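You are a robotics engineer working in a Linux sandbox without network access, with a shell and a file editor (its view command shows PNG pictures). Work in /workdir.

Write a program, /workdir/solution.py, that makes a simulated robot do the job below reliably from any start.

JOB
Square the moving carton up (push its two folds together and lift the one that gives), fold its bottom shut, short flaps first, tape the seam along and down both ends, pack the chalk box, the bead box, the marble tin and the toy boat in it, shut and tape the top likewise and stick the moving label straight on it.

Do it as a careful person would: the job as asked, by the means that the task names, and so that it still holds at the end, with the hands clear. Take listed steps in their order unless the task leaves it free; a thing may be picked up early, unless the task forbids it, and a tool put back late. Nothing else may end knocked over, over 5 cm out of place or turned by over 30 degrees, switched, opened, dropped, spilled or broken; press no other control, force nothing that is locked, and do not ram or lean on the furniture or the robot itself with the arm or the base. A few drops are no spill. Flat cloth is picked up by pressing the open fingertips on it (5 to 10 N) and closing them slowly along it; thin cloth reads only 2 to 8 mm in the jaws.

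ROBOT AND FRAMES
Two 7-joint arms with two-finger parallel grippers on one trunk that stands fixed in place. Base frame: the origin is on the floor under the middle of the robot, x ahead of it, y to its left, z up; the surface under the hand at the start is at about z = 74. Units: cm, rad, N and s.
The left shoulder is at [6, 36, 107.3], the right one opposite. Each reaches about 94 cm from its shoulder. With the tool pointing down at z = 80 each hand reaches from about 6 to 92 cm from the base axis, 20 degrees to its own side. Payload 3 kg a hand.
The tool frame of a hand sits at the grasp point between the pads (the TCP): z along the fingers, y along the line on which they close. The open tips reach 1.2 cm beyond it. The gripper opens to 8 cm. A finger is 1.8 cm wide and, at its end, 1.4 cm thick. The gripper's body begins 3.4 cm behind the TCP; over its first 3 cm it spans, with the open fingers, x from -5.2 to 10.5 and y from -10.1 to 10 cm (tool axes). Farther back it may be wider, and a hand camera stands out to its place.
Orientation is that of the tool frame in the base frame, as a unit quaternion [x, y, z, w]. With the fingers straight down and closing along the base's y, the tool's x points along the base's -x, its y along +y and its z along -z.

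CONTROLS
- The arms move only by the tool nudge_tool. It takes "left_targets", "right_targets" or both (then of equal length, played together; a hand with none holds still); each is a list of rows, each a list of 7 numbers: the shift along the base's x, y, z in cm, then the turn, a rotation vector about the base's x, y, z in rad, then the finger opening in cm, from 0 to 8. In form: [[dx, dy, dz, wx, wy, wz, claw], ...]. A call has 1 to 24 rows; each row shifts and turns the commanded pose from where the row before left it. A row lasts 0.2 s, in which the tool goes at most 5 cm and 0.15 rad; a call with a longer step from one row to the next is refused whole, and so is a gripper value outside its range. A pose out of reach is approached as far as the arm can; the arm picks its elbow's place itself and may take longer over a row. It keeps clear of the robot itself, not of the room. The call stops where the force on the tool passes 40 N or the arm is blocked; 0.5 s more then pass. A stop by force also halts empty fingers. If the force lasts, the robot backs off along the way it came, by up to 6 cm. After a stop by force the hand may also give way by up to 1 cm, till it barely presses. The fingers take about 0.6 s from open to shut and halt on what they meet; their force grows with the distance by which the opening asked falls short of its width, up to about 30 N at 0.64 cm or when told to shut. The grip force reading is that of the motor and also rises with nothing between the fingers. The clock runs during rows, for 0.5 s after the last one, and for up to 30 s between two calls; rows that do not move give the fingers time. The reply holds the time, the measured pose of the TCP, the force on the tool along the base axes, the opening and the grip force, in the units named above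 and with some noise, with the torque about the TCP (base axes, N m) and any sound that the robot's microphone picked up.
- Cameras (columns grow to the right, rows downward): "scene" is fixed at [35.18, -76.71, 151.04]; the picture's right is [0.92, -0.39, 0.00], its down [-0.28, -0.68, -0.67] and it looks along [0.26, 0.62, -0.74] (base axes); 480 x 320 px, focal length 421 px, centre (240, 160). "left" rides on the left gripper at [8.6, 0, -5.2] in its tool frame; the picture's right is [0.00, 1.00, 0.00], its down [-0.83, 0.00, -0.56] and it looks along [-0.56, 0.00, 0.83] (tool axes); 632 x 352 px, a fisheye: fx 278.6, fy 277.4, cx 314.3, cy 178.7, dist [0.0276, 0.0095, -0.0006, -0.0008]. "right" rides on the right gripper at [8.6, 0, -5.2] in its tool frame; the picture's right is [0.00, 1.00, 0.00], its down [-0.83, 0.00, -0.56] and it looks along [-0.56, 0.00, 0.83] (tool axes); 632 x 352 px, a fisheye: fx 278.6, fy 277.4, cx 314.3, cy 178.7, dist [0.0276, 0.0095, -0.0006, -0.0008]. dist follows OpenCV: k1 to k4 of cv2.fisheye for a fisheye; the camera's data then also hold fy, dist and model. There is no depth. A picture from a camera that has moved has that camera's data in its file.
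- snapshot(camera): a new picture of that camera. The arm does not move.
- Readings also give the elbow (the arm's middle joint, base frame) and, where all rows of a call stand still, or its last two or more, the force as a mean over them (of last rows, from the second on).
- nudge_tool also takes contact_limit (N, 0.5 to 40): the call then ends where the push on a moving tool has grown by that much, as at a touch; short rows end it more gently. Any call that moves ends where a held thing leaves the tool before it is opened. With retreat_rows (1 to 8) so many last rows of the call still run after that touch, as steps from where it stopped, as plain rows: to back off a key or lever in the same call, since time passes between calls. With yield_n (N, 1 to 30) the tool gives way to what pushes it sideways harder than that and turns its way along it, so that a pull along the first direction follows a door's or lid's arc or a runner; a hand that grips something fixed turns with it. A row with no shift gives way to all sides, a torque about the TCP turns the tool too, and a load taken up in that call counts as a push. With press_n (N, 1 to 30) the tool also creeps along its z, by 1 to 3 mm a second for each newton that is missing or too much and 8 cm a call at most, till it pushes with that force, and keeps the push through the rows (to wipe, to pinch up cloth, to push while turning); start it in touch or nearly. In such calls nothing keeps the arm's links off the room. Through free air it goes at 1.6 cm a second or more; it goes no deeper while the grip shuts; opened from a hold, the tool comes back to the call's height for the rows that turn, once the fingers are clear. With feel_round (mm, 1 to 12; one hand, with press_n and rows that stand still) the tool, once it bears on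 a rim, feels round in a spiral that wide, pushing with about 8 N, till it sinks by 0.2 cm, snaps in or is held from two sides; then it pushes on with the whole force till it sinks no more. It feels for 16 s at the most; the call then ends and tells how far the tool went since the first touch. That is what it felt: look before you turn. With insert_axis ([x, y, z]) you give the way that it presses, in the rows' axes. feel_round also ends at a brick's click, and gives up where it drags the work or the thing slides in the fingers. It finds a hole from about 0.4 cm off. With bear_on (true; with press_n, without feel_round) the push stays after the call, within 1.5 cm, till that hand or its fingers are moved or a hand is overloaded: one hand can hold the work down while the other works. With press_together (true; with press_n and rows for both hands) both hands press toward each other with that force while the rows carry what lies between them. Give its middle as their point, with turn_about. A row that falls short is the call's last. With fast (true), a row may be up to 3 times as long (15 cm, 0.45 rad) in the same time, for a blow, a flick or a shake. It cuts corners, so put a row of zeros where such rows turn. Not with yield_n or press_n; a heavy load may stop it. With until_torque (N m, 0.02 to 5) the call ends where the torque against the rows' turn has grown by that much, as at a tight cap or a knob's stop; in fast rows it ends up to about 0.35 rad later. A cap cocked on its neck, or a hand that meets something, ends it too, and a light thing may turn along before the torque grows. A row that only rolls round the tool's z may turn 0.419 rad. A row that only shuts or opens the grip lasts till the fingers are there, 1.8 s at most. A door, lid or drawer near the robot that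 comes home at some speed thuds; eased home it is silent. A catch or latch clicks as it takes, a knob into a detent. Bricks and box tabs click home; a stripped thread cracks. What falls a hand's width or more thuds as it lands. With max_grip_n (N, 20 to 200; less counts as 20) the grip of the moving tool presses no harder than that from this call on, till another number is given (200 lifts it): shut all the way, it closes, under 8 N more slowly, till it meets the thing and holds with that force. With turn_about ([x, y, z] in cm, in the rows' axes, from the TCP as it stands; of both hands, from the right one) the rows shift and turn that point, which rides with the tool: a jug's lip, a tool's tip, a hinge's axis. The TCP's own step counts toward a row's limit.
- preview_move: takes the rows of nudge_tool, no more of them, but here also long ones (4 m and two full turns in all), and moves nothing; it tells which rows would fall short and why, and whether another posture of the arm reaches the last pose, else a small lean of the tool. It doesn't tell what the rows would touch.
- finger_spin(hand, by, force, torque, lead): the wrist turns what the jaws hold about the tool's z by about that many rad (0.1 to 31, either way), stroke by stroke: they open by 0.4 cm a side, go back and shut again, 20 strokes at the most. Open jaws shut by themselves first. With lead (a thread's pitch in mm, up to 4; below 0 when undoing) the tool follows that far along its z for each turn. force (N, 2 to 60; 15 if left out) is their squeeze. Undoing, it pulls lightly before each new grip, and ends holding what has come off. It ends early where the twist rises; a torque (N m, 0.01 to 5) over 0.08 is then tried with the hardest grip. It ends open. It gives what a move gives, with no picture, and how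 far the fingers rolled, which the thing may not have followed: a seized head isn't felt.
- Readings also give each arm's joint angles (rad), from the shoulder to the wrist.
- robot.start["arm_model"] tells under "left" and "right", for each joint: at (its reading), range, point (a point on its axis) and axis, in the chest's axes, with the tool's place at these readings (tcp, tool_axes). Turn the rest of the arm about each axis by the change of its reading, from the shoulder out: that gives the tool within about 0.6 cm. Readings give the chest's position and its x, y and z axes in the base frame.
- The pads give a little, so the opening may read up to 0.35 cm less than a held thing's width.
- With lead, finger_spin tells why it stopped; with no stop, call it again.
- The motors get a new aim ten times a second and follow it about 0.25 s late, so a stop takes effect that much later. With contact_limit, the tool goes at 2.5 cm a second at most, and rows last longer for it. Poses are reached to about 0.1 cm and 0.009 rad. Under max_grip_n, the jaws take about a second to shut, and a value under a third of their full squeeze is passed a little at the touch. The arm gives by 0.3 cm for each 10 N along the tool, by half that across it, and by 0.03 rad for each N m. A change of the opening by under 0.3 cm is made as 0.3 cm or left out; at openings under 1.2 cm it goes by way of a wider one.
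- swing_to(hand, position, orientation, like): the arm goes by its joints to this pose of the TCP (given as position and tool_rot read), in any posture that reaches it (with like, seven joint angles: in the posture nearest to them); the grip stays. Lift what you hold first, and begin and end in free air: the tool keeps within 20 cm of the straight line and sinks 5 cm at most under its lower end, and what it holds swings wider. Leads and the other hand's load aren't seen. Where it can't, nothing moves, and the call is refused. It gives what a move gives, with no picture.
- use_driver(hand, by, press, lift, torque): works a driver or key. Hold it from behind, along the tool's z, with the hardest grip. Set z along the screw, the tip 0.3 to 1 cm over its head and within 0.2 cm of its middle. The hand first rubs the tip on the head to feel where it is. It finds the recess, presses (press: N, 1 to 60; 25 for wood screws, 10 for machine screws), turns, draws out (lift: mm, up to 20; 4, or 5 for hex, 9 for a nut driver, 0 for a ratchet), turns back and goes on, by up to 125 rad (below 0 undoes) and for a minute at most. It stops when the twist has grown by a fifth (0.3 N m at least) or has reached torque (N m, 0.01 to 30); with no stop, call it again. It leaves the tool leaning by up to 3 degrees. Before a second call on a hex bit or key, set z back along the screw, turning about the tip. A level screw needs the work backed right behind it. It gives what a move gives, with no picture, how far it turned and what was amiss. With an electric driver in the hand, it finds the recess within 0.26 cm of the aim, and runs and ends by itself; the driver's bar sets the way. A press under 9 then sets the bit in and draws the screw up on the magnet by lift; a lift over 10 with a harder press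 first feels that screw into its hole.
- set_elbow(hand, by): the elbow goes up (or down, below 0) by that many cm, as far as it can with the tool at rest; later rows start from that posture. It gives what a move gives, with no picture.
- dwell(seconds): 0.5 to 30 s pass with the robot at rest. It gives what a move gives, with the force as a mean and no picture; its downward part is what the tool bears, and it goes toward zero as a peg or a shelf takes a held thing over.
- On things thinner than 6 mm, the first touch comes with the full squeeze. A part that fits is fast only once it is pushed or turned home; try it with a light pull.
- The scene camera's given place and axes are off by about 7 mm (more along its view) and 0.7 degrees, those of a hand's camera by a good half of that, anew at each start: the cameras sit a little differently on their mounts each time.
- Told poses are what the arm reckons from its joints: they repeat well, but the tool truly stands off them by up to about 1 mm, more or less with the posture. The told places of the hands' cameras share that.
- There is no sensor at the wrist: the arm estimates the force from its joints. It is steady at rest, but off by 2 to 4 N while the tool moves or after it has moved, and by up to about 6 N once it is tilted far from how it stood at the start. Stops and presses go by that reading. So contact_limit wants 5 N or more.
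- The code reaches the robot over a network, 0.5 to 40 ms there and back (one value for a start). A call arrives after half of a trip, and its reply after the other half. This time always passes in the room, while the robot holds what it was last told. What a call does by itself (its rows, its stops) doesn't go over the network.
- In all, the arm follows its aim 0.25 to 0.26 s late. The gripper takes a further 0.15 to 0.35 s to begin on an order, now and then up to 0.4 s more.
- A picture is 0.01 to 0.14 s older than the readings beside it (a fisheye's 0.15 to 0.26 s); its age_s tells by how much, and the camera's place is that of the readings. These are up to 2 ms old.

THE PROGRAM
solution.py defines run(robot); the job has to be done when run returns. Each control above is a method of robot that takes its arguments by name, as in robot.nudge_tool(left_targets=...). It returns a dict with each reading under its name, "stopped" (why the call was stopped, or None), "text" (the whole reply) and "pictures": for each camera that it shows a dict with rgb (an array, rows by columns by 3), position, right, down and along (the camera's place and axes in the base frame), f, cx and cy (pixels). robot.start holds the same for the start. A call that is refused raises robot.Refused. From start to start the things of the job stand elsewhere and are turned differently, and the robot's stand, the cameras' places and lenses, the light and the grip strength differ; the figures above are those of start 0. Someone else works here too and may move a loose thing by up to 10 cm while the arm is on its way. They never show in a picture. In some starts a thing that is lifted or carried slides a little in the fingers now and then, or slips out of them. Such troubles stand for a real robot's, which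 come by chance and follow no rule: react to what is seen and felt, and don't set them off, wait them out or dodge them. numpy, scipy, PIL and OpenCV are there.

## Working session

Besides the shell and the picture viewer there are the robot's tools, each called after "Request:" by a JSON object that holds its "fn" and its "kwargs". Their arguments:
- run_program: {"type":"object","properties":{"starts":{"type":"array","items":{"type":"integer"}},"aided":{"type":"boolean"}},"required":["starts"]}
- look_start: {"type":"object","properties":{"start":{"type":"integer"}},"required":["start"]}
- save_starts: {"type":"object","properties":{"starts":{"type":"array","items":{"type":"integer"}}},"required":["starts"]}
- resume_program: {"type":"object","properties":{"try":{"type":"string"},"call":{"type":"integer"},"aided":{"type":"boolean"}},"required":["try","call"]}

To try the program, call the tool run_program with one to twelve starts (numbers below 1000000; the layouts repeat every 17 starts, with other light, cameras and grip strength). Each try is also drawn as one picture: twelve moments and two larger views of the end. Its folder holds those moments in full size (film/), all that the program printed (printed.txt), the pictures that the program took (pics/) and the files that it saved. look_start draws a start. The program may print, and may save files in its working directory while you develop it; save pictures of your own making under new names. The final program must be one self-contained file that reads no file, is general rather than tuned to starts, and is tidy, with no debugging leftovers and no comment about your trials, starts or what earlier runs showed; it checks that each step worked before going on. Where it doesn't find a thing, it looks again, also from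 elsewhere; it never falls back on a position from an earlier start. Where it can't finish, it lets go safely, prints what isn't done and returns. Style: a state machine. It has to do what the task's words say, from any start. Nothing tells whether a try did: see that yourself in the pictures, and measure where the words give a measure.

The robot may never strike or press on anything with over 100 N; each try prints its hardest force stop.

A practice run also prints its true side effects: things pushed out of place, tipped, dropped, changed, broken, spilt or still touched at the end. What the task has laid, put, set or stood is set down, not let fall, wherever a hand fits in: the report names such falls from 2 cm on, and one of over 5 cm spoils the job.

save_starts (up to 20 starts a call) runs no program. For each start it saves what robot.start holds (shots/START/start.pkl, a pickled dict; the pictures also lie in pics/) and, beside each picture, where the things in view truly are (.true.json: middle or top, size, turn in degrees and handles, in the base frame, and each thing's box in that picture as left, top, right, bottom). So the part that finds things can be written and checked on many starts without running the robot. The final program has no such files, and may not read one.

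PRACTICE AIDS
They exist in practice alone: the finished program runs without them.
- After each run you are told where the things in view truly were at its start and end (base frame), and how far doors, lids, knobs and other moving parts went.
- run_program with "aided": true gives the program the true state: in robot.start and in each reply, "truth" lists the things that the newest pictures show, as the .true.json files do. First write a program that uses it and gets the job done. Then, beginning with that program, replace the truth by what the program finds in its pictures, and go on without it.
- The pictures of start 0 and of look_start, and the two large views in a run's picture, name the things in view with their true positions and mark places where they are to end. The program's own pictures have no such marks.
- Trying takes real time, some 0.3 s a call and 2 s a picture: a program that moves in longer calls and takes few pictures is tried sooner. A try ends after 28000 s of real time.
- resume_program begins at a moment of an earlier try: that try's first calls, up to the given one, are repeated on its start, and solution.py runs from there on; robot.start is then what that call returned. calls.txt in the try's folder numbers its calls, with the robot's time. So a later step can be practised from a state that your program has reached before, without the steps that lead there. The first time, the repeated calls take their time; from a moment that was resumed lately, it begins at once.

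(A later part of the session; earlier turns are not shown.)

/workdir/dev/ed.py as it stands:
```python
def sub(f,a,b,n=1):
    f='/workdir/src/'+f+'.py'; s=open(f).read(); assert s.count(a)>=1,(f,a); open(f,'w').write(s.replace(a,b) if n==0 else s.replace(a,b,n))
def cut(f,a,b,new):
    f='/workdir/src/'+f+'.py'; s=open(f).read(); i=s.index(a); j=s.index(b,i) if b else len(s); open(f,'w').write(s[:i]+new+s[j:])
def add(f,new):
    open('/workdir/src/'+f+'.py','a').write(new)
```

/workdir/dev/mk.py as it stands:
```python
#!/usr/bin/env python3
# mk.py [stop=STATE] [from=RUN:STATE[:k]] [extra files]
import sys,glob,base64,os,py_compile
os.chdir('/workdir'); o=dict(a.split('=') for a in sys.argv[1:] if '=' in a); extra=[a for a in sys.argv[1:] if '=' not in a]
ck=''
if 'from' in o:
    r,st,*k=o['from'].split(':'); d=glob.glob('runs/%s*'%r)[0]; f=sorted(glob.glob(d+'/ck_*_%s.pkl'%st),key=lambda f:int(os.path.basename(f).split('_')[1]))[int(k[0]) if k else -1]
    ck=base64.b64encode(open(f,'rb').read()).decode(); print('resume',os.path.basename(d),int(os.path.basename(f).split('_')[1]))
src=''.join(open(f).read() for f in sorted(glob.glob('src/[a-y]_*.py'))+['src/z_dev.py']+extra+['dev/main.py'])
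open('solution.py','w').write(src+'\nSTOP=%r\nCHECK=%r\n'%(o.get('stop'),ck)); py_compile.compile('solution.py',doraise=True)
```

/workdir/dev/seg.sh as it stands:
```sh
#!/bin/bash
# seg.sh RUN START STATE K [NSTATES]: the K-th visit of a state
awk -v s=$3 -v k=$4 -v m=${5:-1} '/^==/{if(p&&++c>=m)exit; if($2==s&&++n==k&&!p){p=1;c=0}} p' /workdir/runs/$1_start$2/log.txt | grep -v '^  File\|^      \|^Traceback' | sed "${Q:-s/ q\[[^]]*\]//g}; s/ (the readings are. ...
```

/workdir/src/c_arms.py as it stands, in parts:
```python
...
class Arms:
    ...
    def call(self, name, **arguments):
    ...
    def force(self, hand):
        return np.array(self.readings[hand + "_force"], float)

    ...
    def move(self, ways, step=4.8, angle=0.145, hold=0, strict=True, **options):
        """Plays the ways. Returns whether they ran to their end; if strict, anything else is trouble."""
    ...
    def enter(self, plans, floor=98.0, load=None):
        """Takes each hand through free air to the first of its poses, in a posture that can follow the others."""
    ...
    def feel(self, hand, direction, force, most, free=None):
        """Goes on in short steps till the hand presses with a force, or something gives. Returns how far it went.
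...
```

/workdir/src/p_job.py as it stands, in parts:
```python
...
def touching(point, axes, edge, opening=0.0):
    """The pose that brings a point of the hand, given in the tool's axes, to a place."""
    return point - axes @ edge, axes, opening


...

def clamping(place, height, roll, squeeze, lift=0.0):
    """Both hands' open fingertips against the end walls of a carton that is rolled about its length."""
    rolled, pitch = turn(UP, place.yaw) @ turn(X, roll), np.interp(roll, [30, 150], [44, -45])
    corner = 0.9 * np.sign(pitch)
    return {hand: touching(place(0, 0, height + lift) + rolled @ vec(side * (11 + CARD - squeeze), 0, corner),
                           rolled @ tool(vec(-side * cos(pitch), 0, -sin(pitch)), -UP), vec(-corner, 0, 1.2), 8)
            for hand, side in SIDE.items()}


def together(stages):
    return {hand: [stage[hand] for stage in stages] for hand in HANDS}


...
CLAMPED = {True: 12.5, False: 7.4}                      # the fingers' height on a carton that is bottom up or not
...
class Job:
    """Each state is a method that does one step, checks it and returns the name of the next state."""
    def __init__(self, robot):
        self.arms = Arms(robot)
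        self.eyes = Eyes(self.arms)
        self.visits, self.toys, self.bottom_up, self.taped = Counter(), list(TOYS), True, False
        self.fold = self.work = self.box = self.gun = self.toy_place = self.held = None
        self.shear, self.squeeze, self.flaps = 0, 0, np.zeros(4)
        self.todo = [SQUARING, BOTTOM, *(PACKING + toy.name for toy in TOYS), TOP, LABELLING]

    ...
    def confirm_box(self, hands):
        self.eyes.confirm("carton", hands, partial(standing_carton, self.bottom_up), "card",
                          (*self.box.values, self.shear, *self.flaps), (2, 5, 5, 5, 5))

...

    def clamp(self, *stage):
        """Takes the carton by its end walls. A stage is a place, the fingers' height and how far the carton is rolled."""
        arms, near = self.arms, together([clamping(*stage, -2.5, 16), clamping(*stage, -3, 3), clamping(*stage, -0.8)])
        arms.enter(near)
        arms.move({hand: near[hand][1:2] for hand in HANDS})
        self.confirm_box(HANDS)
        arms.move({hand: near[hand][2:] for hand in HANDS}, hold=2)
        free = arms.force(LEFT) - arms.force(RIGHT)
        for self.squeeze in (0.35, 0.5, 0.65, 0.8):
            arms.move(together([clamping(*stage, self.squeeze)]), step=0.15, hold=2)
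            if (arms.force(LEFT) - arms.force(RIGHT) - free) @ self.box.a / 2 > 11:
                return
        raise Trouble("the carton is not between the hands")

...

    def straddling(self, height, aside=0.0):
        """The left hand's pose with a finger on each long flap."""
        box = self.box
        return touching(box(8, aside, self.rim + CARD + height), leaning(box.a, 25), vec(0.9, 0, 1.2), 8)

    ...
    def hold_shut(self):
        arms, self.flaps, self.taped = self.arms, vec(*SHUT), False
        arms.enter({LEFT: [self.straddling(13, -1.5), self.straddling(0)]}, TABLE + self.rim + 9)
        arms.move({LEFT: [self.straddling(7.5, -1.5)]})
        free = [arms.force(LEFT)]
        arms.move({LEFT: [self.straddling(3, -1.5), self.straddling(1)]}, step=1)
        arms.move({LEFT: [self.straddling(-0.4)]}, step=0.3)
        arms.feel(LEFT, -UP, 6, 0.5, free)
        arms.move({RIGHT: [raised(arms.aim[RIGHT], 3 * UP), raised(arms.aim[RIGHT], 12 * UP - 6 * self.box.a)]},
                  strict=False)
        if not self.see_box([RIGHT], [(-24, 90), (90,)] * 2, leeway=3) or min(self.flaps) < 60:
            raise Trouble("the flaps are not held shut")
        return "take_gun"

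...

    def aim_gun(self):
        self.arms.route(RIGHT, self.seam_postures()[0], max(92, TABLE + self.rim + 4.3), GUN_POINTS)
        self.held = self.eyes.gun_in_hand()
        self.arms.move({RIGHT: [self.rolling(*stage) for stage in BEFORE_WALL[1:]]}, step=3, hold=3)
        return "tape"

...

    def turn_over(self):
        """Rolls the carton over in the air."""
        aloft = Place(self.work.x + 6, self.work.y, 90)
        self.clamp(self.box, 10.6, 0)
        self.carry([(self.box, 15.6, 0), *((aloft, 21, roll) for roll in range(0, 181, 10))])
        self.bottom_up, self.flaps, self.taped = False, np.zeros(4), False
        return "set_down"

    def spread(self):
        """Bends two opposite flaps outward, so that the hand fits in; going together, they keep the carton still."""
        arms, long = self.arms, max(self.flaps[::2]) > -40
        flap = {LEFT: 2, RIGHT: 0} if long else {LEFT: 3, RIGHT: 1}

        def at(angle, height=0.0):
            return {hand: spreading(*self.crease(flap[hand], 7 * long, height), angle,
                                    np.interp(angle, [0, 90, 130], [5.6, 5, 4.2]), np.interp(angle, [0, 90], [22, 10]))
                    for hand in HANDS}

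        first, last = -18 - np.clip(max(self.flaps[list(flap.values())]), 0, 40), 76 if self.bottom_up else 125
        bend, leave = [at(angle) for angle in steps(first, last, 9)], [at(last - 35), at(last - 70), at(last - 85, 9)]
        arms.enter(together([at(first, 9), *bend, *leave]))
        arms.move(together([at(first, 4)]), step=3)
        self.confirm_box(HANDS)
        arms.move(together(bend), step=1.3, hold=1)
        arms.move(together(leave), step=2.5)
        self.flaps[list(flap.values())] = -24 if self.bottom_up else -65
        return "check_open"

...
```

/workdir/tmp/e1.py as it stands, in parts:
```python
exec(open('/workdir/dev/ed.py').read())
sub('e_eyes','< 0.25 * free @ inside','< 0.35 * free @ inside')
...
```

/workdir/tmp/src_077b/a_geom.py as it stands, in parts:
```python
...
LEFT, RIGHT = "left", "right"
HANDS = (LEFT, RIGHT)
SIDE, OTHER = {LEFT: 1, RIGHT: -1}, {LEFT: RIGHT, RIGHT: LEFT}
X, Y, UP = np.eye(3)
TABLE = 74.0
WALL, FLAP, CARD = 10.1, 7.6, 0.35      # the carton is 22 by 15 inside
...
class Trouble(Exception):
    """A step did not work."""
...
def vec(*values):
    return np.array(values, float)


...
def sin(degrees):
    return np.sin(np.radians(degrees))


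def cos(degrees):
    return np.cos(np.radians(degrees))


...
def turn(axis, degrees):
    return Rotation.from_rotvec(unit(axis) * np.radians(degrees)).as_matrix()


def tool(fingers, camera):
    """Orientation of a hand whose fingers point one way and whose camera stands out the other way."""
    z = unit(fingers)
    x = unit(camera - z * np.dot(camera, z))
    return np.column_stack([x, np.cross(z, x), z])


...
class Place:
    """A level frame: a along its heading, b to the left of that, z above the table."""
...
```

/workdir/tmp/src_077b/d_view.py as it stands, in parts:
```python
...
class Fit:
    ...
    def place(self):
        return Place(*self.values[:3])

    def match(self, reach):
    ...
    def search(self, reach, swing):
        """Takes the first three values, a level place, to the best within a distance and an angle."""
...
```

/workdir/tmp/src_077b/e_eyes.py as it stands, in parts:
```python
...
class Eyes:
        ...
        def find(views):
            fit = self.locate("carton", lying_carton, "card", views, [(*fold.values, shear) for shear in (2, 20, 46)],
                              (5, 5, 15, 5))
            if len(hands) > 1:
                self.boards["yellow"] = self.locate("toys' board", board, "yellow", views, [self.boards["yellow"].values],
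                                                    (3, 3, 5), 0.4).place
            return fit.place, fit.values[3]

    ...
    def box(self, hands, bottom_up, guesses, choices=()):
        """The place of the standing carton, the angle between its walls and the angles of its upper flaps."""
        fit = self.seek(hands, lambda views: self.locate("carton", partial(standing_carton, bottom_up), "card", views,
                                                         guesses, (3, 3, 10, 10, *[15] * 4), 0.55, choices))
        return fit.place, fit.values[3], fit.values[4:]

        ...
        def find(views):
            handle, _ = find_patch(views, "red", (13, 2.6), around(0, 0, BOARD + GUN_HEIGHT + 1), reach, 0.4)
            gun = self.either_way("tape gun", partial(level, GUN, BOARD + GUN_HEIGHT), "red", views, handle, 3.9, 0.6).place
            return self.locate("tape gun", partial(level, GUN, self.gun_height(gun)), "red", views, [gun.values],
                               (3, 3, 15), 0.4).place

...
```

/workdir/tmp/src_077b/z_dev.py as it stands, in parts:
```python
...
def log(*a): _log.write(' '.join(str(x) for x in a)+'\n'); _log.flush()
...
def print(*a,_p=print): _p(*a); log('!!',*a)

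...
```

```bash
cd /workdir && sed -n 1,127p src/a_geom.py
```

```text
"""Squares up a moving carton, tapes its bottom, packs four toys, tapes its top and labels it.

Lengths are in cm and angles in degrees, joint angles in rad. A pose is a pair (position, rotation matrix).
"""
from collections import Counter, namedtuple
from contextlib import suppress
from functools import partial, reduce

import cv2
import numpy as np
from scipy.optimize import least_squares
from scipy.sparse import coo_matrix
from scipy.sparse.csgraph import dijkstra
from scipy.spatial import cKDTree
from scipy.spatial.transform import Rotation

LEFT, RIGHT = "left", "right"
HANDS = (LEFT, RIGHT)
SIDE, OTHER = {LEFT: 1, RIGHT: -1}, {LEFT: RIGHT, RIGHT: LEFT}
X, Y, UP = np.eye(3)
TABLE = 74.0
WALL, FLAP, CARD = 10.1, 7.6, 0.35      # the carton is 22 by 15 inside
RIM = {True: 17.7, False: 10.35}        # height of its upper creases, bottom up or not
PINCH = 8.0                             # where a long flap is held, from its middle
BOARD = 1.1
FINGER_ROOM = 3.0


class Trouble(Exception):
    """A step did not work."""


# ---------------------------------------------------------------- geometry

def vec(*values):
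    return np.array(values, float)


def unit(v):
    return np.asarray(v, float) / np.linalg.norm(v)


def sin(degrees):
    return np.sin(np.radians(degrees))


def cos(degrees):
    return np.cos(np.radians(degrees))


def steps(first, last, size):
    return np.linspace(first, last, int(abs(last - first) / size) + 2)


def heading(degrees):
    return vec(cos(degrees), sin(degrees), 0)


def bearing(v):
    return np.degrees(np.arctan2(v[1], v[0]))


def wrap(degrees, period=360):
    return (degrees + period / 2) % period - period / 2


def turn(axis, degrees):
    return Rotation.from_rotvec(unit(axis) * np.radians(degrees)).as_matrix()


def tool(fingers, camera):
    """Orientation of a hand whose fingers point one way and whose camera stands out the other way."""
    z = unit(fingers)
    x = unit(camera - z * np.dot(camera, z))
    return np.column_stack([x, np.cross(z, x), z])


def leaning(camera, degrees=0.0):
    """Fingers down, camera toward a level direction, the wrist leaning toward the camera's side."""
    return tool(-UP * cos(degrees) - camera * sin(degrees), camera)


class Place:
    """A level frame: a along its heading, b to the left of that, z above the table."""

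    def __init__(self, x, y, yaw):
        self.x, self.y, self.yaw = float(x), float(y), float(yaw)
        self.values = self.x, self.y, self.yaw
        self.a, self.b = heading(yaw), heading(yaw + 90)

    def __call__(self, a=0.0, b=0.0, z=0.0):
        return vec(self.x, self.y, TABLE + z) + a * self.a + b * self.b

    def local(self, point):
        d = point - self()
        return np.stack([d @ self.a, d @ self.b, d[..., 2]], -1)

    def pose(self, z=0.0):
        return self(0, 0, z), turn(UP, self.yaw)

    def moved(self, a=0.0, b=0.0, yaw=0.0):
        return Place(*self(a, b)[:2], self.yaw + yaw)

    def near(self, other, distance, angle):
        return np.hypot(self.x - other.x, self.y - other.y) < distance and abs(wrap(self.yaw - other.yaw)) < angle

    def facing(self, yaw, period=180):
        """The same place with the one of its equivalent headings that is nearest to yaw."""
        return Place(self.x, self.y, yaw + wrap(self.yaw - yaw, period))


def compose(outer, inner):
    return outer[0] + outer[1] @ inner[0], outer[1] @ inner[1]


def inverse(pose):
    return -pose[1].T @ pose[0], pose[1].T


def raised(pose, shift):
    return (pose[0] + shift, *pose[1:])


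def withdrawn(pose, distance):
    return raised(pose, -distance * pose[1][:, 2])
```

```bash
cd /workdir && cat > tmp/e.py <<'E'
exec(open('/workdir/dev/ed.py').read())
cut('p_job','def clamping(','def together(','''def clamping(stage, squeeze, lift=0.0):
    """Both hands' open fingertips against the carton's end walls.

    A stage holds the carton's x, y and heading, the fingers' height and how far the carton is rolled about its length.
    """
    x, y, yaw, height, roll = stage
    rolled, pitch = turn(UP, yaw) @ turn(X, roll), np.interp(roll, [30, 150], [44, -45])
    corner = 0.9 * np.sign(pitch)
    return {hand: touching(vec(x, y, TABLE + height + lift) + rolled @ vec(side * (11 + CARD - squeeze), 0, corner),
                           rolled @ tool(vec(-side * cos(pitch), 0, -sin(pitch)), -UP), vec(-corner, 0, 1.2), 8)
            for hand, side in SIDE.items()}


''')
cut('p_job','    def clamp(self','    def straddling(','''    def clamp(self, height, roll):
        arms, self.stage = self.arms, vec(*self.box.values, height, roll)
        near = together([clamping(self.stage, *apart) for apart in ((-2.5, 16), (-3, 3), (-0.8, 0))])
        arms.enter(near)
        arms.move({hand: near[hand][1:2] for hand in HANDS})
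        self.confirm_box(HANDS)
        arms.move({hand: near[hand][2:] for hand in HANDS}, hold=2)
        free = arms.force(LEFT) - arms.force(RIGHT)
        for self.squeeze in (0.35, 0.5, 0.65, 0.8):
            arms.move(together([clamping(self.stage, self.squeeze)]), step=0.15, hold=2)
            if (arms.force(LEFT) - arms.force(RIGHT) - free) @ self.box.a / 2 > 11:
                return
        raise Trouble("the carton is not between the hands")

    def carry(self, place, height, roll=180):
        """Moves the clamped carton in small steps, which keep the hands equally far apart."""
        first, self.stage = self.stage, vec(*place.values, height, roll)
        way = np.linspace(first, self.stage, int(max(np.abs(self.stage - first) / (1.2, 1.2, 2.5, 1.2, 4))) + 2)
        self.arms.move(together([clamping(stage, self.squeeze) for stage in way[1:]]))

    def put_back(self):
        """Returns a carton that has been moved to the place where the arms can tape it."""
        self.clamp(CLAMPED[self.bottom_up], 180)
        self.carry(self.box, CLAMPED[self.bottom_up] + 3)
        return "set_down"

    def set_down(self):
        """With the left elbow up, its wrist stays clear of the joints' ends on the way down."""
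        arms, self.box = self.arms, self.work
        arms.call("set_elbow", hand=LEFT, by=20)
        for lift in (3, 0.8):
            self.carry(self.box, CLAMPED[self.bottom_up] + lift)
        arms.move(together([clamping(self.stage, squeeze, -0.8) for squeeze in (self.squeeze, -0.5)]), step=0.2)
        arms.move(together([clamping(self.stage, *apart) for apart in ((-3, 2), (-6, 19))]), strict=False)
        return "check_open"

''')
cut('p_job','    def turn_over(self):','    def spread(','''    def turn_over(self):
        """Rolls the carton over in the air."""
        aloft = Place(self.work.x + 6, self.work.y, 90)
        self.clamp(10.6, 0)
        for stage in ((self.box, 15.6, 0), (aloft, 21, 0), (aloft, 21, 180)):
            self.carry(*stage)
        self.bottom_up, self.flaps, self.taped = False, np.zeros(4), False
        return "set_down"

''')
sub('p_job','self.fold = self.work = self.box = self.gun = self.toy_place = self.held = None','self.fold = self.work = self.box = self.stage = self.gun = self.toy_place = self.held = None')
E
python3 tmp/e.py; cat > tmp/x1.py <<'E'
def _hard(self,*stage,_o=Job.clamp):
    _o(self,*stage); self.squeeze=1.1
    self.arms.move(together([clamping(self.stage, self.squeeze)]), step=0.15, hold=2)
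Job.clamp=_hard
MOST_VISITS=2
E
python3 dev/mk.py from=078_start322:turn_over:0 stop=check_open tmp/x1.py
```

```text
resume 078_start322 199
```

Request:
{"fn": "resume_program", "kwargs": {"try": "078_start322", "call": 199, "aided": true}}

```text
start 322: the program ran to its end; ended at 311 s after 24 calls; force stops 0; side effects: none; picture: runs/081_start322/film.png
truly, at the start (base frame, cm): moving carton middle [56.5, 13.8, 74.2], turned -81.0 degrees; chalk box middle [52.4, 35.2, 76.4], turned -3.0 degrees; moving carton inside top [52.1, 13.2, 81.8], turned -81.0 degrees; bead box middle [73.3, 44.0, 76.8], turned -3.0 degrees; marble tin middle [63.1, 43.6, 76.8], turned -90.0 degrees; toy boat middle [68.0, 35.0, 77.0], turned -4.0 degrees; moving label middle [69.0, -36.6, 82.6], turned -90.0 degrees; moving carton back bottom flap middle [50.1, -2.3, 75.1], turned to 0.0 degrees (shut 90.0, open 0.0); moving carton back wall middle [58.9, -1.0, 75.1], turned to 178.0 degrees (shut 90.0, open 0.0); red tape gun middle [61.8, -20.3, 78.0], turned 0.0 degrees; moving carton front bottom flap middle [47.8, 12.5, 74.2], turned to 0.0 degrees (shut 90.0, open 0.0); moving carton back top flap middle [67.6, 0.4, 75.1], turned to 0.0 degrees (shut 90.0, open 0.0); moving carton left bottom flap middle [47.6, 16.0, 74.8], turned to 0.0 degrees (shut 90.0, open 0.0); small brown play board middle [62.0, -28.8, 74.5], turned -90.0 degrees; moving carton left wall middle [56.0, 17.3, 74.8], turned to 2.0 degrees (shut 90.0, open 0.0); moving carton front top flap middle [65.3, 15.2, 74.2], turned to 0.0 degrees (shut 90.0, open 0.0)
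truly, at the end (base frame, cm): moving carton middle [63.7, 8.5, 79.2], turned -50.0 degrees; chalk box middle [52.4, 35.2, 76.4], turned -3.0 degrees; moving carton inside top [57.8, 3.6, 74.8], turned -50.0 degrees; bead box middle [73.3, 44.0, 76.8], turned -3.0 degrees; marble tin middle [63.1, 43.6, 76.8], turned -90.0 degrees; toy boat middle [68.0, 35.0, 77.0], turned -4.0 degrees; moving label middle [69.0, -36.6, 82.6], turned -90.0 degrees; moving carton left top flap middle [50.8, 11.9, 87.7], turned to 0.0 degrees (shut 90.0, open 0.0); moving carton right top flap middle [65.2, -5.2, 87.7], turned to -0.0 degrees (shut 90.0, open 0.0); moving carton left wall middle [50.8, 11.9, 79.2], turned to 87.5 degrees (shut 90.0, open 0.0); moving carton right wall middle [65.1, -5.2, 79.2], turned to 87.5 degrees (shut 90.0, open 0.0); moving carton front top flap middle [63.6, 8.5, 88.1], turned to 1.1 degrees (shut 90.0, open 0.0); moving carton back top flap middle [52.3, -1.8, 88.1], turned to 1.3 degrees (shut 90.0, open 0.0); red tape gun middle [61.8, -20.2, 78.0], turned -1.0 degrees; moving carton left bottom flap middle [53.4, 9.1, 74.5], turned to 89.7 degrees (shut 90.0, open 0.0); moving carton right bottom flap middle [62.6, -2.4, 74.5], turned to 89.7 degrees (shut 90.0, open 0.0)
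truly, parts that move: moving carton back bottom flap turns from 90 (shut) to 0 (open) degrees: 0 at the start, 0 to 90.2 on the way, 90 at the end; moving carton back wall turns from 90 (shut) to 0 (open) degrees: 178 at the start, 92.5 to 178 on the way, 92.5 at the end; moving carton front bottom flap turns from 90 (shut) to 0 (open) degrees: 0 at the start, 0 to 90.2 on the way, 90.1 at the end; moving carton back top flap turns from 90 (shut) to 0 (open) degrees: 0 at the start, 0 to 1.6 on the way, 1.3 at the end; moving carton left bottom flap turns from 90 (shut) to 0 (open) degrees: 0 at the start, 0 to 89.9 on the way, 89.7 at the end; moving carton left wall turns from 90 (shut) to 0 (open) degrees: 2 at the start, 2 to 87.6 on the way, 87.5 at the end; moving carton front top flap turns from 90 (shut) to 0 (open) degrees: 0 at the start, 0 to 1.3 on the way, 1.1 at the end; moving carton right bottom flap turns from 90 (shut) to 0 (open) degrees: 89.9 at the start, 89.7 to 89.9 on the way, 89.7 at the end
```

```bash
cd /workdir && grep -v "^   " runs/081_start322/log.txt | sed 's/ o8.0//g' | cut -c1-260 | sed -n 8,40p
```

```text
#211 278s L[48.9 13.1 85.7] F[-2.8 4.1 -1.2] q[-1.15 1.16 1.22 2.50 -2.47 0.44 1.17] R[67.7 -6.6 85.8] F[-0.2 0.4 -0.1] q[-0.45 1.46 1.29 1.25 -0.56 1.41 -1.74] 
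#212 281s L[49.4 12.4 85.6] F[-11.7 8.9 1.2] q[-1.12 1.16 1.21 2.47 -2.45 0.43 1.16] R[67.3 -6.2 85.8] F[8.4 -5.2 0.4] q[-0.46 1.46 1.29 1.28 -0.56 1.38 -1.72] 
#213 282s L[49.4 12.3 85.6] F[-15.1 12.2 -1.1] q[-1.12 1.16 1.21 2.47 -2.44 0.43 1.15] R[67.3 -6.3 85.8] F[10.9 -7.4 0.1] q[-0.47 1.46 1.29 1.29 -0.56 1.38 -1.72] 
#214 283s L[49.6 12.2 85.7] F[-23.5 21.5 -1.2] q[-1.11 1.16 1.21 2.46 -2.44 0.43 1.15] R[67.4 -6.4 86.0] F[21.6 -15.4 -0.3] q[-0.47 1.45 1.29 1.29 -0.57 1.38 -1.72] 
#215 285s L[49.6 12.1 90.6] F[-22.4 22.6 -2.1] q[-1.16 1.03 1.32 2.50 -2.27 0.37 1.12] R[67.4 -6.4 90.9] F[18.8 -17.6 0.0] q[-0.48 1.39 1.33 1.30 -0.53 1.42 -1.68] 
#216 289s L[64.2 16.2 96.2] F[-4.5 28.7 -0.6] q[-1.10 1.40 1.48 2.03 -0.83 0.84 -0.95] R[64.4 -9.5 96.1] F[4.1 -26.3 -2.2] q[-0.92 1.16 1.36 2.02 -0.58 0.62 -1.00] 
#217 295s L[64.2 16.0 94.9] F[-2.8 27.6 0.4] q[-1.14 1.45 1.33 2.09 0.39 0.62 -0.41] R[64.2 -9.3 94.8] F[2.1 -21.8 -5.4] q[-1.00 1.49 1.36 2.07 0.39 0.48 -0.41] 
#218 300s L[64.3 16.2 96.1] F[-0.5 25.3 -1.9] q[-0.65 0.48 0.89 2.05 0.63 0.73 1.27] R[64.2 -9.4 96.2] F[-1.2 -22.4 -0.7] q[-0.42 0.48 0.79 2.00 0.69 0.69 1.31] 
== set_down 218 300s
#219 301s L[64.3 16.3 96.1] F[1.4 24.5 -0.8] q[-0.19 0.34 0.38 2.03 0.90 0.87 1.11] left hand out of reach, approached as far as the arm can: row 1
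#220 305s L[49.7 12.9 85.3] F[-16.0 21.2 -0.7] q[0.04 0.26 0.45 2.42 2.50 0.29 0.27] R[66.5 -6.5 85.7] F[13.9 -18.2 -0.5] q[-0.15 0.98 0.61 1.37 0.21 1.26 1.05] 
#221 306s L[49.7 12.9 83.2] F[-14.8 20.9 -1.1] q[0.06 0.32 0.40 2.40 2.56 0.33 0.18] R[66.6 -6.4 83.6] F[11.2 -17.2 0.7] q[-0.14 1.02 0.60 1.36 0.20 1.24 1.04] 
#222 309s L[49.2 13.3 82.5] F[-2.4 3.6 -1.3] q[0.06 0.33 0.39 2.43 2.56 0.37 0.17] R[66.9 -6.5 82.6] F[-1.6 0.5 0.5] q[-0.14 1.04 0.59 1.33 0.20 1.24 1.03] 
#223 311s L[45.6 17.4 102.3] F[-1.9 4.1 -0.6] q[0.08 -0.44 0.41 2.77 1.59 0.39 1.40] R[70.5 -10.6 102.4] F[1.1 2.1 -0.2] q[-0.18 0.90 0.64 1.06 0.23 1.63 1.16] 
== check_open 223 311s
```

```bash
cd /workdir && cat > tmp/e.py <<'E'
exec(open('/workdir/dev/ed.py').read())
sub('p_job','''        free = [arms.force(LEFT)]
        arms.move({LEFT: [self.straddling(3, -1.5)''','''        self.free = arms.force(LEFT)
        arms.move({LEFT: [self.straddling(3, -1.5)''')
sub('p_job','''        arms.feel(LEFT, -UP, 6, 0.5, free)
''','')
sub('p_job','''    def aim_gun(self):
''','''    def aim_gun(self):
        """Any stop of the right hand on its way to the gun has made the left one give way, so that bears down anew."""
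        self.arms.feel(LEFT, -UP, 6, 0.75, [self.free])
''')
sub('p_job','self.fold = self.work = self.box = self.stage = self.gun','self.fold = self.work = self.box = self.stage = self.free = self.gun')
E
python3 tmp/e.py; cat dev/ends.py | head -30; W=170 bash dev/seg.sh 078 317 tape 2 1 | sed -n 12,45p; python3 dev/ends.py 078 check_seam 1
```

```text
"""ends.py RUN state : the carton as both cameras last saw it in a state, cropped"""
exec(open('/workdir/dev/lib.py').read())
run,state=sys.argv[1:3]; ims=[]
for d in sorted(glob.glob('runs/%s_start*'%run)):
    vs=list(visits(os.path.basename(d),state))
    k=int(sys.argv[3]) if len(sys.argv)>3 else -1
    if not vs: continue
    j,views=vs[k]; rim=RIM[j.before['bottom_up']]+CARD; row=[]
    L,R=[[v for v in views if v.hand==h][0] for h in HANDS]; res=12; B=j.box
    def patch(v,P): return v.sample(v.raw,v.project(P))
    b=np.arange(8.5,-8.5,-1/res)[:,None,None]
    z=np.arange(-7,0,1/res)[None,:,None]; a=np.arange(-11.35,11.35,1/res)[None,:,None]
    row=[patch(R,B(-11.35,0,rim)+b*B.b+z*UP),patch(R,B(0,0,rim)+b*B.b+a[:,:a.shape[1]//2]*B.a),patch(L,B(0,0,rim)+b*B.b+a[:,a.shape[1]//2:]*B.a),patch(L,B(11.35,0,rim)+b*B.b+z[:,::-1]*UP)]
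    im=np.concatenate(row,1).astype(np.float32); im=np.clip(im*150/np.median(im[...,0]),0,255).astype(np.uint8); cv2.putText(im,d[-2:],(2,14),0,.5,(255,0,0),2); ims.append(im)
show(ims,3,1)
#445 586s sw R[65.3 -24.8 105.3] F[0.8 1.6 -4.0] o2.2 
#446 587s sw R[63.0 -20.7 106.1] F[2.3 0.1 -4.7] o2.2 
#447 588s R[63.0 -20.7 105.9] F[1.8 -1.4 -4.2] o2.2 
#448 589s R[63.0 -20.6 105.8] F[1.3 -1.1 -3.9] o2.2 
#449 590s R[62.9 -20.7 105.4] F[1.2 -1.3 -2.9] o2.2 
#450 591s R[63.0 -20.7 105.2] F[0.8 -2.6 -0.2] o2.2 
#451 592s R[63.0 -20.7 105.0] F[0.7 -1.8 -0.4] o2.2 
#452 594s R[62.9 -20.7 105.0] F[0.7 -2.3 5.3] o2.2 heard: rip
#453 597s R[57.8 -11.5 105.0] F[2.0 -0.1 6.0] o2.2 heard: rip, rip
#454 600s L[63.0 1.7 89.2] F[-2.1 -1.7 0.0] o6.0 
#455 605s R[49.9 2.6 104.5] F[-0.1 -1.0 2.4] o2.2 heard: rip, rip, rip
#456 608s R[42.0 16.8 91.0] F[-1.4 -0.1 -4.0] o2.2 
#457 609s L[60.1 -2.2 87.2] F[-2.8 -0.1 0.6] o6.0 
#458 611s L[60.2 -2.2 85.9] F[-4.5 -0.3 9.0] o6.0 
#459 613s R[42.2 16.6 91.0] F[-0.1 0.5 -3.8] o2.2 
#460 614s R[42.3 16.4 91.0] F[-3.2 -0.4 -3.1] o2.2 
#461 615s R[42.3 16.2 91.0] F[-1.8 0.1 -5.1] o2.2 
#462 616s R[42.5 15.9 91.0] F[-2.2 2.1 -4.1] o2.2 
#463 617s R[42.5 15.8 91.0] F[-2.5 4.2 -4.6] o2.2 
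#464 618s R[42.5 15.8 89.9] F[-3.9 4.5 -2.9] o2.2 
#465 620s R[42.5 15.8 88.9] F[-3.7 4.9 -3.9] o2.2 
#466 621s R[42.5 15.8 88.0] F[-2.9 4.7 -5.2] o2.2 
#467 625s R[48.1 5.7 99.0] F[-3.1 3.9 -4.4] o2.2 heard: snap
#468 626s R[46.6 8.7 99.0] F[-1.3 -1.6 -2.8] o2.2 
#469 628s L[65.0 16.4 96.2] F[-2.2 -0.7 0.2] o6.0 R[46.6 8.8 111.3] F[0.2 0.3 -5.0] o2.2 
#470 630s R[57.3 -10.5 113.3] F[0.4 -0.7 -2.9] o2.2 
```

View /workdir/tmp/m.png

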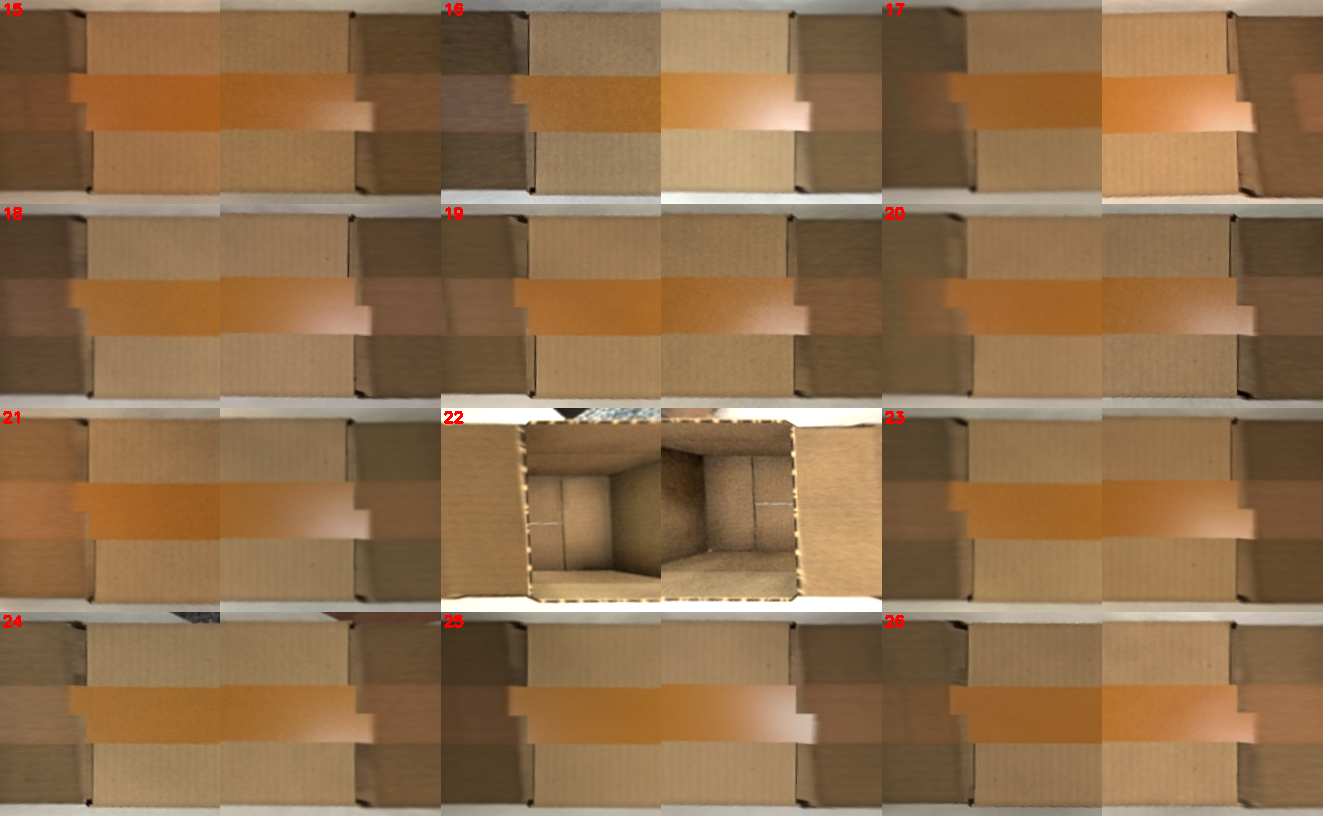

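```bash
cd /workdir && W=170 bash dev/seg.sh 078 317 aim_gun 2 1; W=170 bash dev/seg.sh 078 317 return_gun 2 2 | grep -v "^#"; cat > tmp/t32.py <<'E'
import re,glob,sys
for pat in sys.argv[1:]:
  for d in sorted(glob.glob('runs/%s*'%pat)):
    st='';cur=[];k=0;L=open(d+'/log.txt').read().split('\n')
    for n,l in enumerate(L+['== end']):
        if l.startswith('=='):
            if st=='tape' and len(cur)>10:
                k+=1
                Ls=[i for i,x in enumerate(cur) if re.match(r'#\d+ \d+s L\[',x)]
                seq=[re.search(r'R\[\S+ \S+ (\S+)\] F\[(\S+) (\S+) (\S+)\]',x).groups()+(x[x.find('heard')+7:] if 'heard' in x else '',) for x in cur[Ls[0]+1:Ls[-1]] if ' R[' in x]
                import math
                f0=[float(v) for v in seq[1][1:4]]
                def push(s): return -(float(s[1])-f0[0])*0.55+(float(s[2])-f0[1])*0.83
                nxt='\n'.join(L[n:n+40]); bad='MISS' if 'No tape' in nxt.split('== hold_shut')[0].split('== turn_over')[0].split('== take_label')[0] else ''
                fit=[x for x in L[n:n+12] if x.startswith('   fit')][:1]; pre=[x for x in L[:n-len(cur)] if x.startswith('   fit')][-3]
                print(d[5:8],d[-3:],k,'top%.0f%s'%(float(seq[0][3])-f0[2],seq[0][4].count('rip')),seq[1][4][:3].ljust(3),'|',' '.join('%.0f%s'%(push(s),s[4][:1]) for s in seq[2:]).ljust(42),pre[6:],fit[0][6:] if fit else '',bad)
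            st=l.split()[1]; cur=[]
        else: cur.append(l)
E
python3 tmp/t32.py 077_ 078_
```

```text
== aim_gun 430 563s
#431 566s sw R[64.2 -39.7 113.0] F[1.6 -1.0 -3.3] o2.2 
#432 568s sw R[73.5 -39.4 102.9] F[0.6 0.4 -1.5] o2.2 
   fit [0.2 -0.2 2.7] 0.46
   fit [0.2 -0.2 2.2] 0.46
   fit [0.2 -0.1 3.3] 0.46
   gun err centre [0.1 0.4 -0.2] handle [-0.2 0.1 -0.2]
#434 571s R[71.7 -36.4 91.6] F[0.6 -1.4 -1.9] o2.2 
== return_gun 470 630s
   fit [0.2 -0.2 3.2] 0.46
   fit [0.6 -0.0 -9.6] 0.18
   fit [0.2 -0.1 4.0] 0.42
   gun err centre [0.3 -0.2 -0.3] handle [0.2 -0.1 0.1]
   fit [57.0 -37.9 -1.3] 0.91
   fit [49.3 -37.7 178.8] 0.70
   fit [57.0 -37.9 -1.4] 0.85
   gun centre [62.0 -36.3 74.0] -1.4
   T red tape gun {'centre': [62.0, -35.9, 78.0], 'yaw': -1.0, 'tilt': 0, 'handles': [[52.7, -37.4, 78.0]]}
== check_seam 480 645s
   fit [57.8 -10.4 118.2 94.2 92.4 86.0 93.6 89.0] 0.82
   fit [57.8 -10.4 118.2 94.2 92.9 87.9 93.8 94.2] 0.82
   A btf=90 bw=93 ftf=90 lbf=90 ltf=90 lw=87 rtf=90 rw=87 ([64.4, -6.5, 79.2], -61.0, 90) [57.7, -10.2, 74.8]
!! No tape is seen on the carton's left end
077 300 1 top73     | 1 1 1 3 6r 5r 3 5 6r 5s -2                  [0.1 0.1 1.5] 0.44  [0.3 0.0 1.6] 0.55 
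077 300 2 top93     | 1 1 2 5r 5r 5 5 6r -0                       [0.1 0.0 4.0] 0.52  [0.5 -0.0 3.7] 0.63 
077 301 1 top43     | 1 2 2 3 5 7r 6r 6 4r 9s 0                   [0.3 0.1 1.8] 0.55  [0.3 -0.0 1.0] 0.57 
077 301 2 top53     | 3 3 4 4 6 8r 6r 9 7 8r 10s 1                [0.3 0.0 3.3] 0.53  [0.4 -0.1 2.5] 0.56 
077 302 1 top123     | 2 2 0 2 6r 6r 5 5r 5s 1                     [0.2 0.1 -0.9] 0.59  [0.3 0.1 -0.5] 0.67 
077 302 2 top123     | 1 2 2 5 3 6r 6 6r 5s 2                      [0.3 0.1 -0.4] 0.56  [0.4 0.0 0.0] 0.65 
077 303 1 top123     | 1 0 2 2 4r 5 4r 4 5 6r 5s 1                 [0.4 0.1 -0.4] 0.38  [0.4 0.1 -0.4] 0.47 
077 303 2 top43     | 2 3 2 5 5 4 3 6r 1                          [0.3 0.1 0.5] 0.38  [0.3 0.1 0.6] 0.43 
077 304 1 top93     | 1 1 1 3 5r 7 6r 7 6r 7s 1                   [0.2 0.1 0.6] 0.49  [0.2 0.0 1.2] 0.54 
077 304 2 top63     | 1 1 1 4 7r 7r 8 6r 7s -0                    [0.1 0.1 2.5] 0.43  [0.2 0.0 3.2] 0.49 
077 305 1 top113     | 0 -1 0 3 5r 4r 4 3 4 4r 3s -0               [0.2 -0.0 1.8] 0.63  [0.2 -0.1 2.1] 0.62 
077 305 2 top93     | -1 -2 -1 1 4r 4r 3 4r 4s -0                 [-0.1 -0.0 2.2] 0.67  [-0.1 -0.1 2.2] 0.71 
077 306 1 top103     | 1 0 -1 -0 0 3r 6 4r 6 5 4r 5s -2            [0.2 0.0 2.4] 0.68  [0.2 -0.0 1.5] 0.58 
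077 306 2 top93     | 0 0 0 -0 -0 4r 4 4r 4 5r 1                  [0.3 0.1 3.3] 0.58  [0.3 -0.0 2.6] 0.57 
077 307 1 top63     | 2 2 2 2 6r 5 8r 6 5r 5s -0                  [0.3 0.1 1.0] 0.39  [0.3 0.0 1.5] 0.44 
077 307 2 top83     | 2 2 1 4 4 5 4 3 3 2 3 2 4 5 1 3s -1         [0.5 0.1 2.8] 0.42  [0.4 0.0 3.6] 0.47 MISS
077 307 3 top113 sna | -2 3 -3 -1 -1 -0 1 -2                       [0.2 0.1 1.1] 0.44  [0.2 0.0 0.1] 0.02 
077 308 1 top63     | 1 1 0 2 5r 5r 5 5 5r 3s 1                   [0.1 0.1 2.1] 0.53  [0.2 -0.0 0.9] 0.59 
077 308 2 top53     | -0 -0 1 4r 3r 5 3 4r 3 3s -1                [0.1 0.1 3.1] 0.50  [0.3 -0.0 1.9] 0.52 
077 310 1 top133     | 0 -0 -0 1 4r 6 7r 5 7r 4s 1                 [0.1 0.0 1.8] 0.63  [0.3 -0.1 1.1] 0.65 
077 310 2 top113     | -0 -0 -0 0 4r 6 6r 6 6r 6s 1                [0.4 -0.0 2.5] 0.60  [0.5 -0.1 1.5] 0.69 
077 311 1 top93     | 1 1 1 1 3 5r 7 8r 6 5r 6s 1                 [0.1 -0.1 1.3] 0.61  [0.1 -0.1 2.1] 0.50 
077 311 2 top73     | 1 1 2 2 4 6r 5r 6 6r 6s 0                   [0.5 -0.1 2.6] 0.65  [0.4 -0.1 4.1] 0.40 
078 315 1 top123     | -1 -0 -1 -1 -0 2 4r 3r 4 5 2r 5s -0         [0.1 0.1 1.1] 0.52  [0.1 0.0 1.2] 0.62 
078 315 2 top83     | -1 1 -1 1 4r 5r 4 4r 6s -0                  [0.3 0.1 1.0] 0.45  [0.2 0.0 1.1] 0.59 
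078 316 1 top83     | 1 0 2 1 4 5r 5r 4 3r 4s -1                  [0.1 0.1 -0.1] 0.43  [0.3 0.0 -0.6] 0.43 
078 316 2 top103     | 2 2 0 4 4r 5r 5 4r 5s -1                    [0.2 0.1 -0.1] 0.42  [0.3 0.0 -0.4] 0.47 
078 317 1 top153     | 3 3 2 4 2 6 9 7r 6 8 8r 6s 0                [0.1 -0.2 2.5] 0.46  [0.0 -0.2 2.8] 0.43 
078 317 2 top63     | -0 1 0 2 4 5 5 5 4s -1                      [0.2 -0.2 2.7] 0.46  [0.2 -0.2 3.2] 0.46 MISS
078 317 3 top103     | -0 1 0 -0 4 5r 2r 7 7 8r 5s -2              [0.1 -0.1 1.3] 0.46  [0.2 -0.2 1.9] 0.46 
078 318 1 top83     | -0 1 -1 -2 3 6r 5r 6 6r 5s -0               [0.4 0.1 -0.1] 0.44  [0.4 0.1 0.1] 0.50 
078 318 2 top104     | 2 2 2 5 7r 4r 5 9 8 9r 8s 1                 [0.0 0.1 0.6] 0.48  [0.1 0.1 0.7] 0.50 
078 319 1 top133     | 0 0 0 1 1 3 5r 4r 3 6 6r 4s -1              [0.4 0.1 1.0] 0.47  [0.4 -0.1 0.4] 0.60 
078 319 2 top103     | 0 1 1 4r 6 6r 4 4r 7s -0                    [0.2 0.1 1.4] 0.51  [0.3 -0.1 0.3] 0.56 
078 320 1 top113     | 0 1 1 1 2 3r 5 4r 3 6 6 5r 6s -0            [0.4 0.1 -0.2] 0.39  [0.4 0.1 0.8] 0.45 
078 320 2 top93     | 1 1 1 3 7r 5r 5 1r 6r -1                    [0.3 0.1 0.8] 0.42  [0.3 0.1 1.2] 0.42 
078 321 1 top83     | -1 0 0 2 3r 5 3r 7 6 5r 4s 0                [0.0 0.0 0.5] 0.66  [0.1 -0.0 0.6] 0.66 
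078 321 2 top103     | -0 0 1 -1 3 1r 3 2r -1                      [-0.0 0.1 0.3] 0.62  [0.1 -0.0 0.5] 0.67 
078 322 1 top133     | -0 0 0 -1 2 3r 5 5r 5 6r 4s -2              [0.2 0.1 0.1] 0.43  [0.2 0.1 0.8] 0.48 
078 322 2 top-60     | -1 -3 -2 -1 1 0 0 -0 -1 0 0 1 -0 0 -1 1 2 -0  [0.3 0.1 -0.4] 0.42  [0.3 0.1 0.6] 0.48 MISS
078 323 1 top123     | 1 1 1 3 5r 5r 3 6 6 6r 5s -0                [0.2 0.1 0.4] 0.44  [0.2 0.1 1.1] 0.47 
078 323 2 top123     | 1 1 1 1 5 7r 7r 5 6r 5s -1                  [0.3 0.1 0.9] 0.44  [0.3 0.1 1.1] 0.45 
078 324 1 top102     | -0 0 0 1 4 6r 4r 5 5 4r 3s -1               [0.2 0.1 0.4] 0.50  [0.2 0.0 1.0] 0.60 
078 324 2 top123     | 1 1 0 2 4 6r 6r 6 6r 7s -5                  [0.1 0.1 -0.4] 0.51  [0.1 -0.0 0.8] 0.63 
078 325 1 top153     | 0 0 1 1 3 6r 6r 5 4r 3s -2                  [0.3 0.2 -0.5] 0.44  [0.2 0.1 -0.2] 0.53 
078 325 2 top93     | 1 2 1 4 7r 6r 6 6r 5s -1                    [0.2 0.2 0.1] 0.44  [0.2 0.0 -1.0] 0.58 
078 326 1 top93     | 2 2 2 4 6r 7r 4 7 7r 7s 3                   [0.3 0.1 0.6] 0.57  [0.4 0.0 1.3] 0.64 
078 326 2 top94     | 1 1 2 4r 6 6r 4 7 5r 7s -0                  [0.3 0.1 0.2] 0.60  [0.4 -0.0 1.0] 0.68 
```

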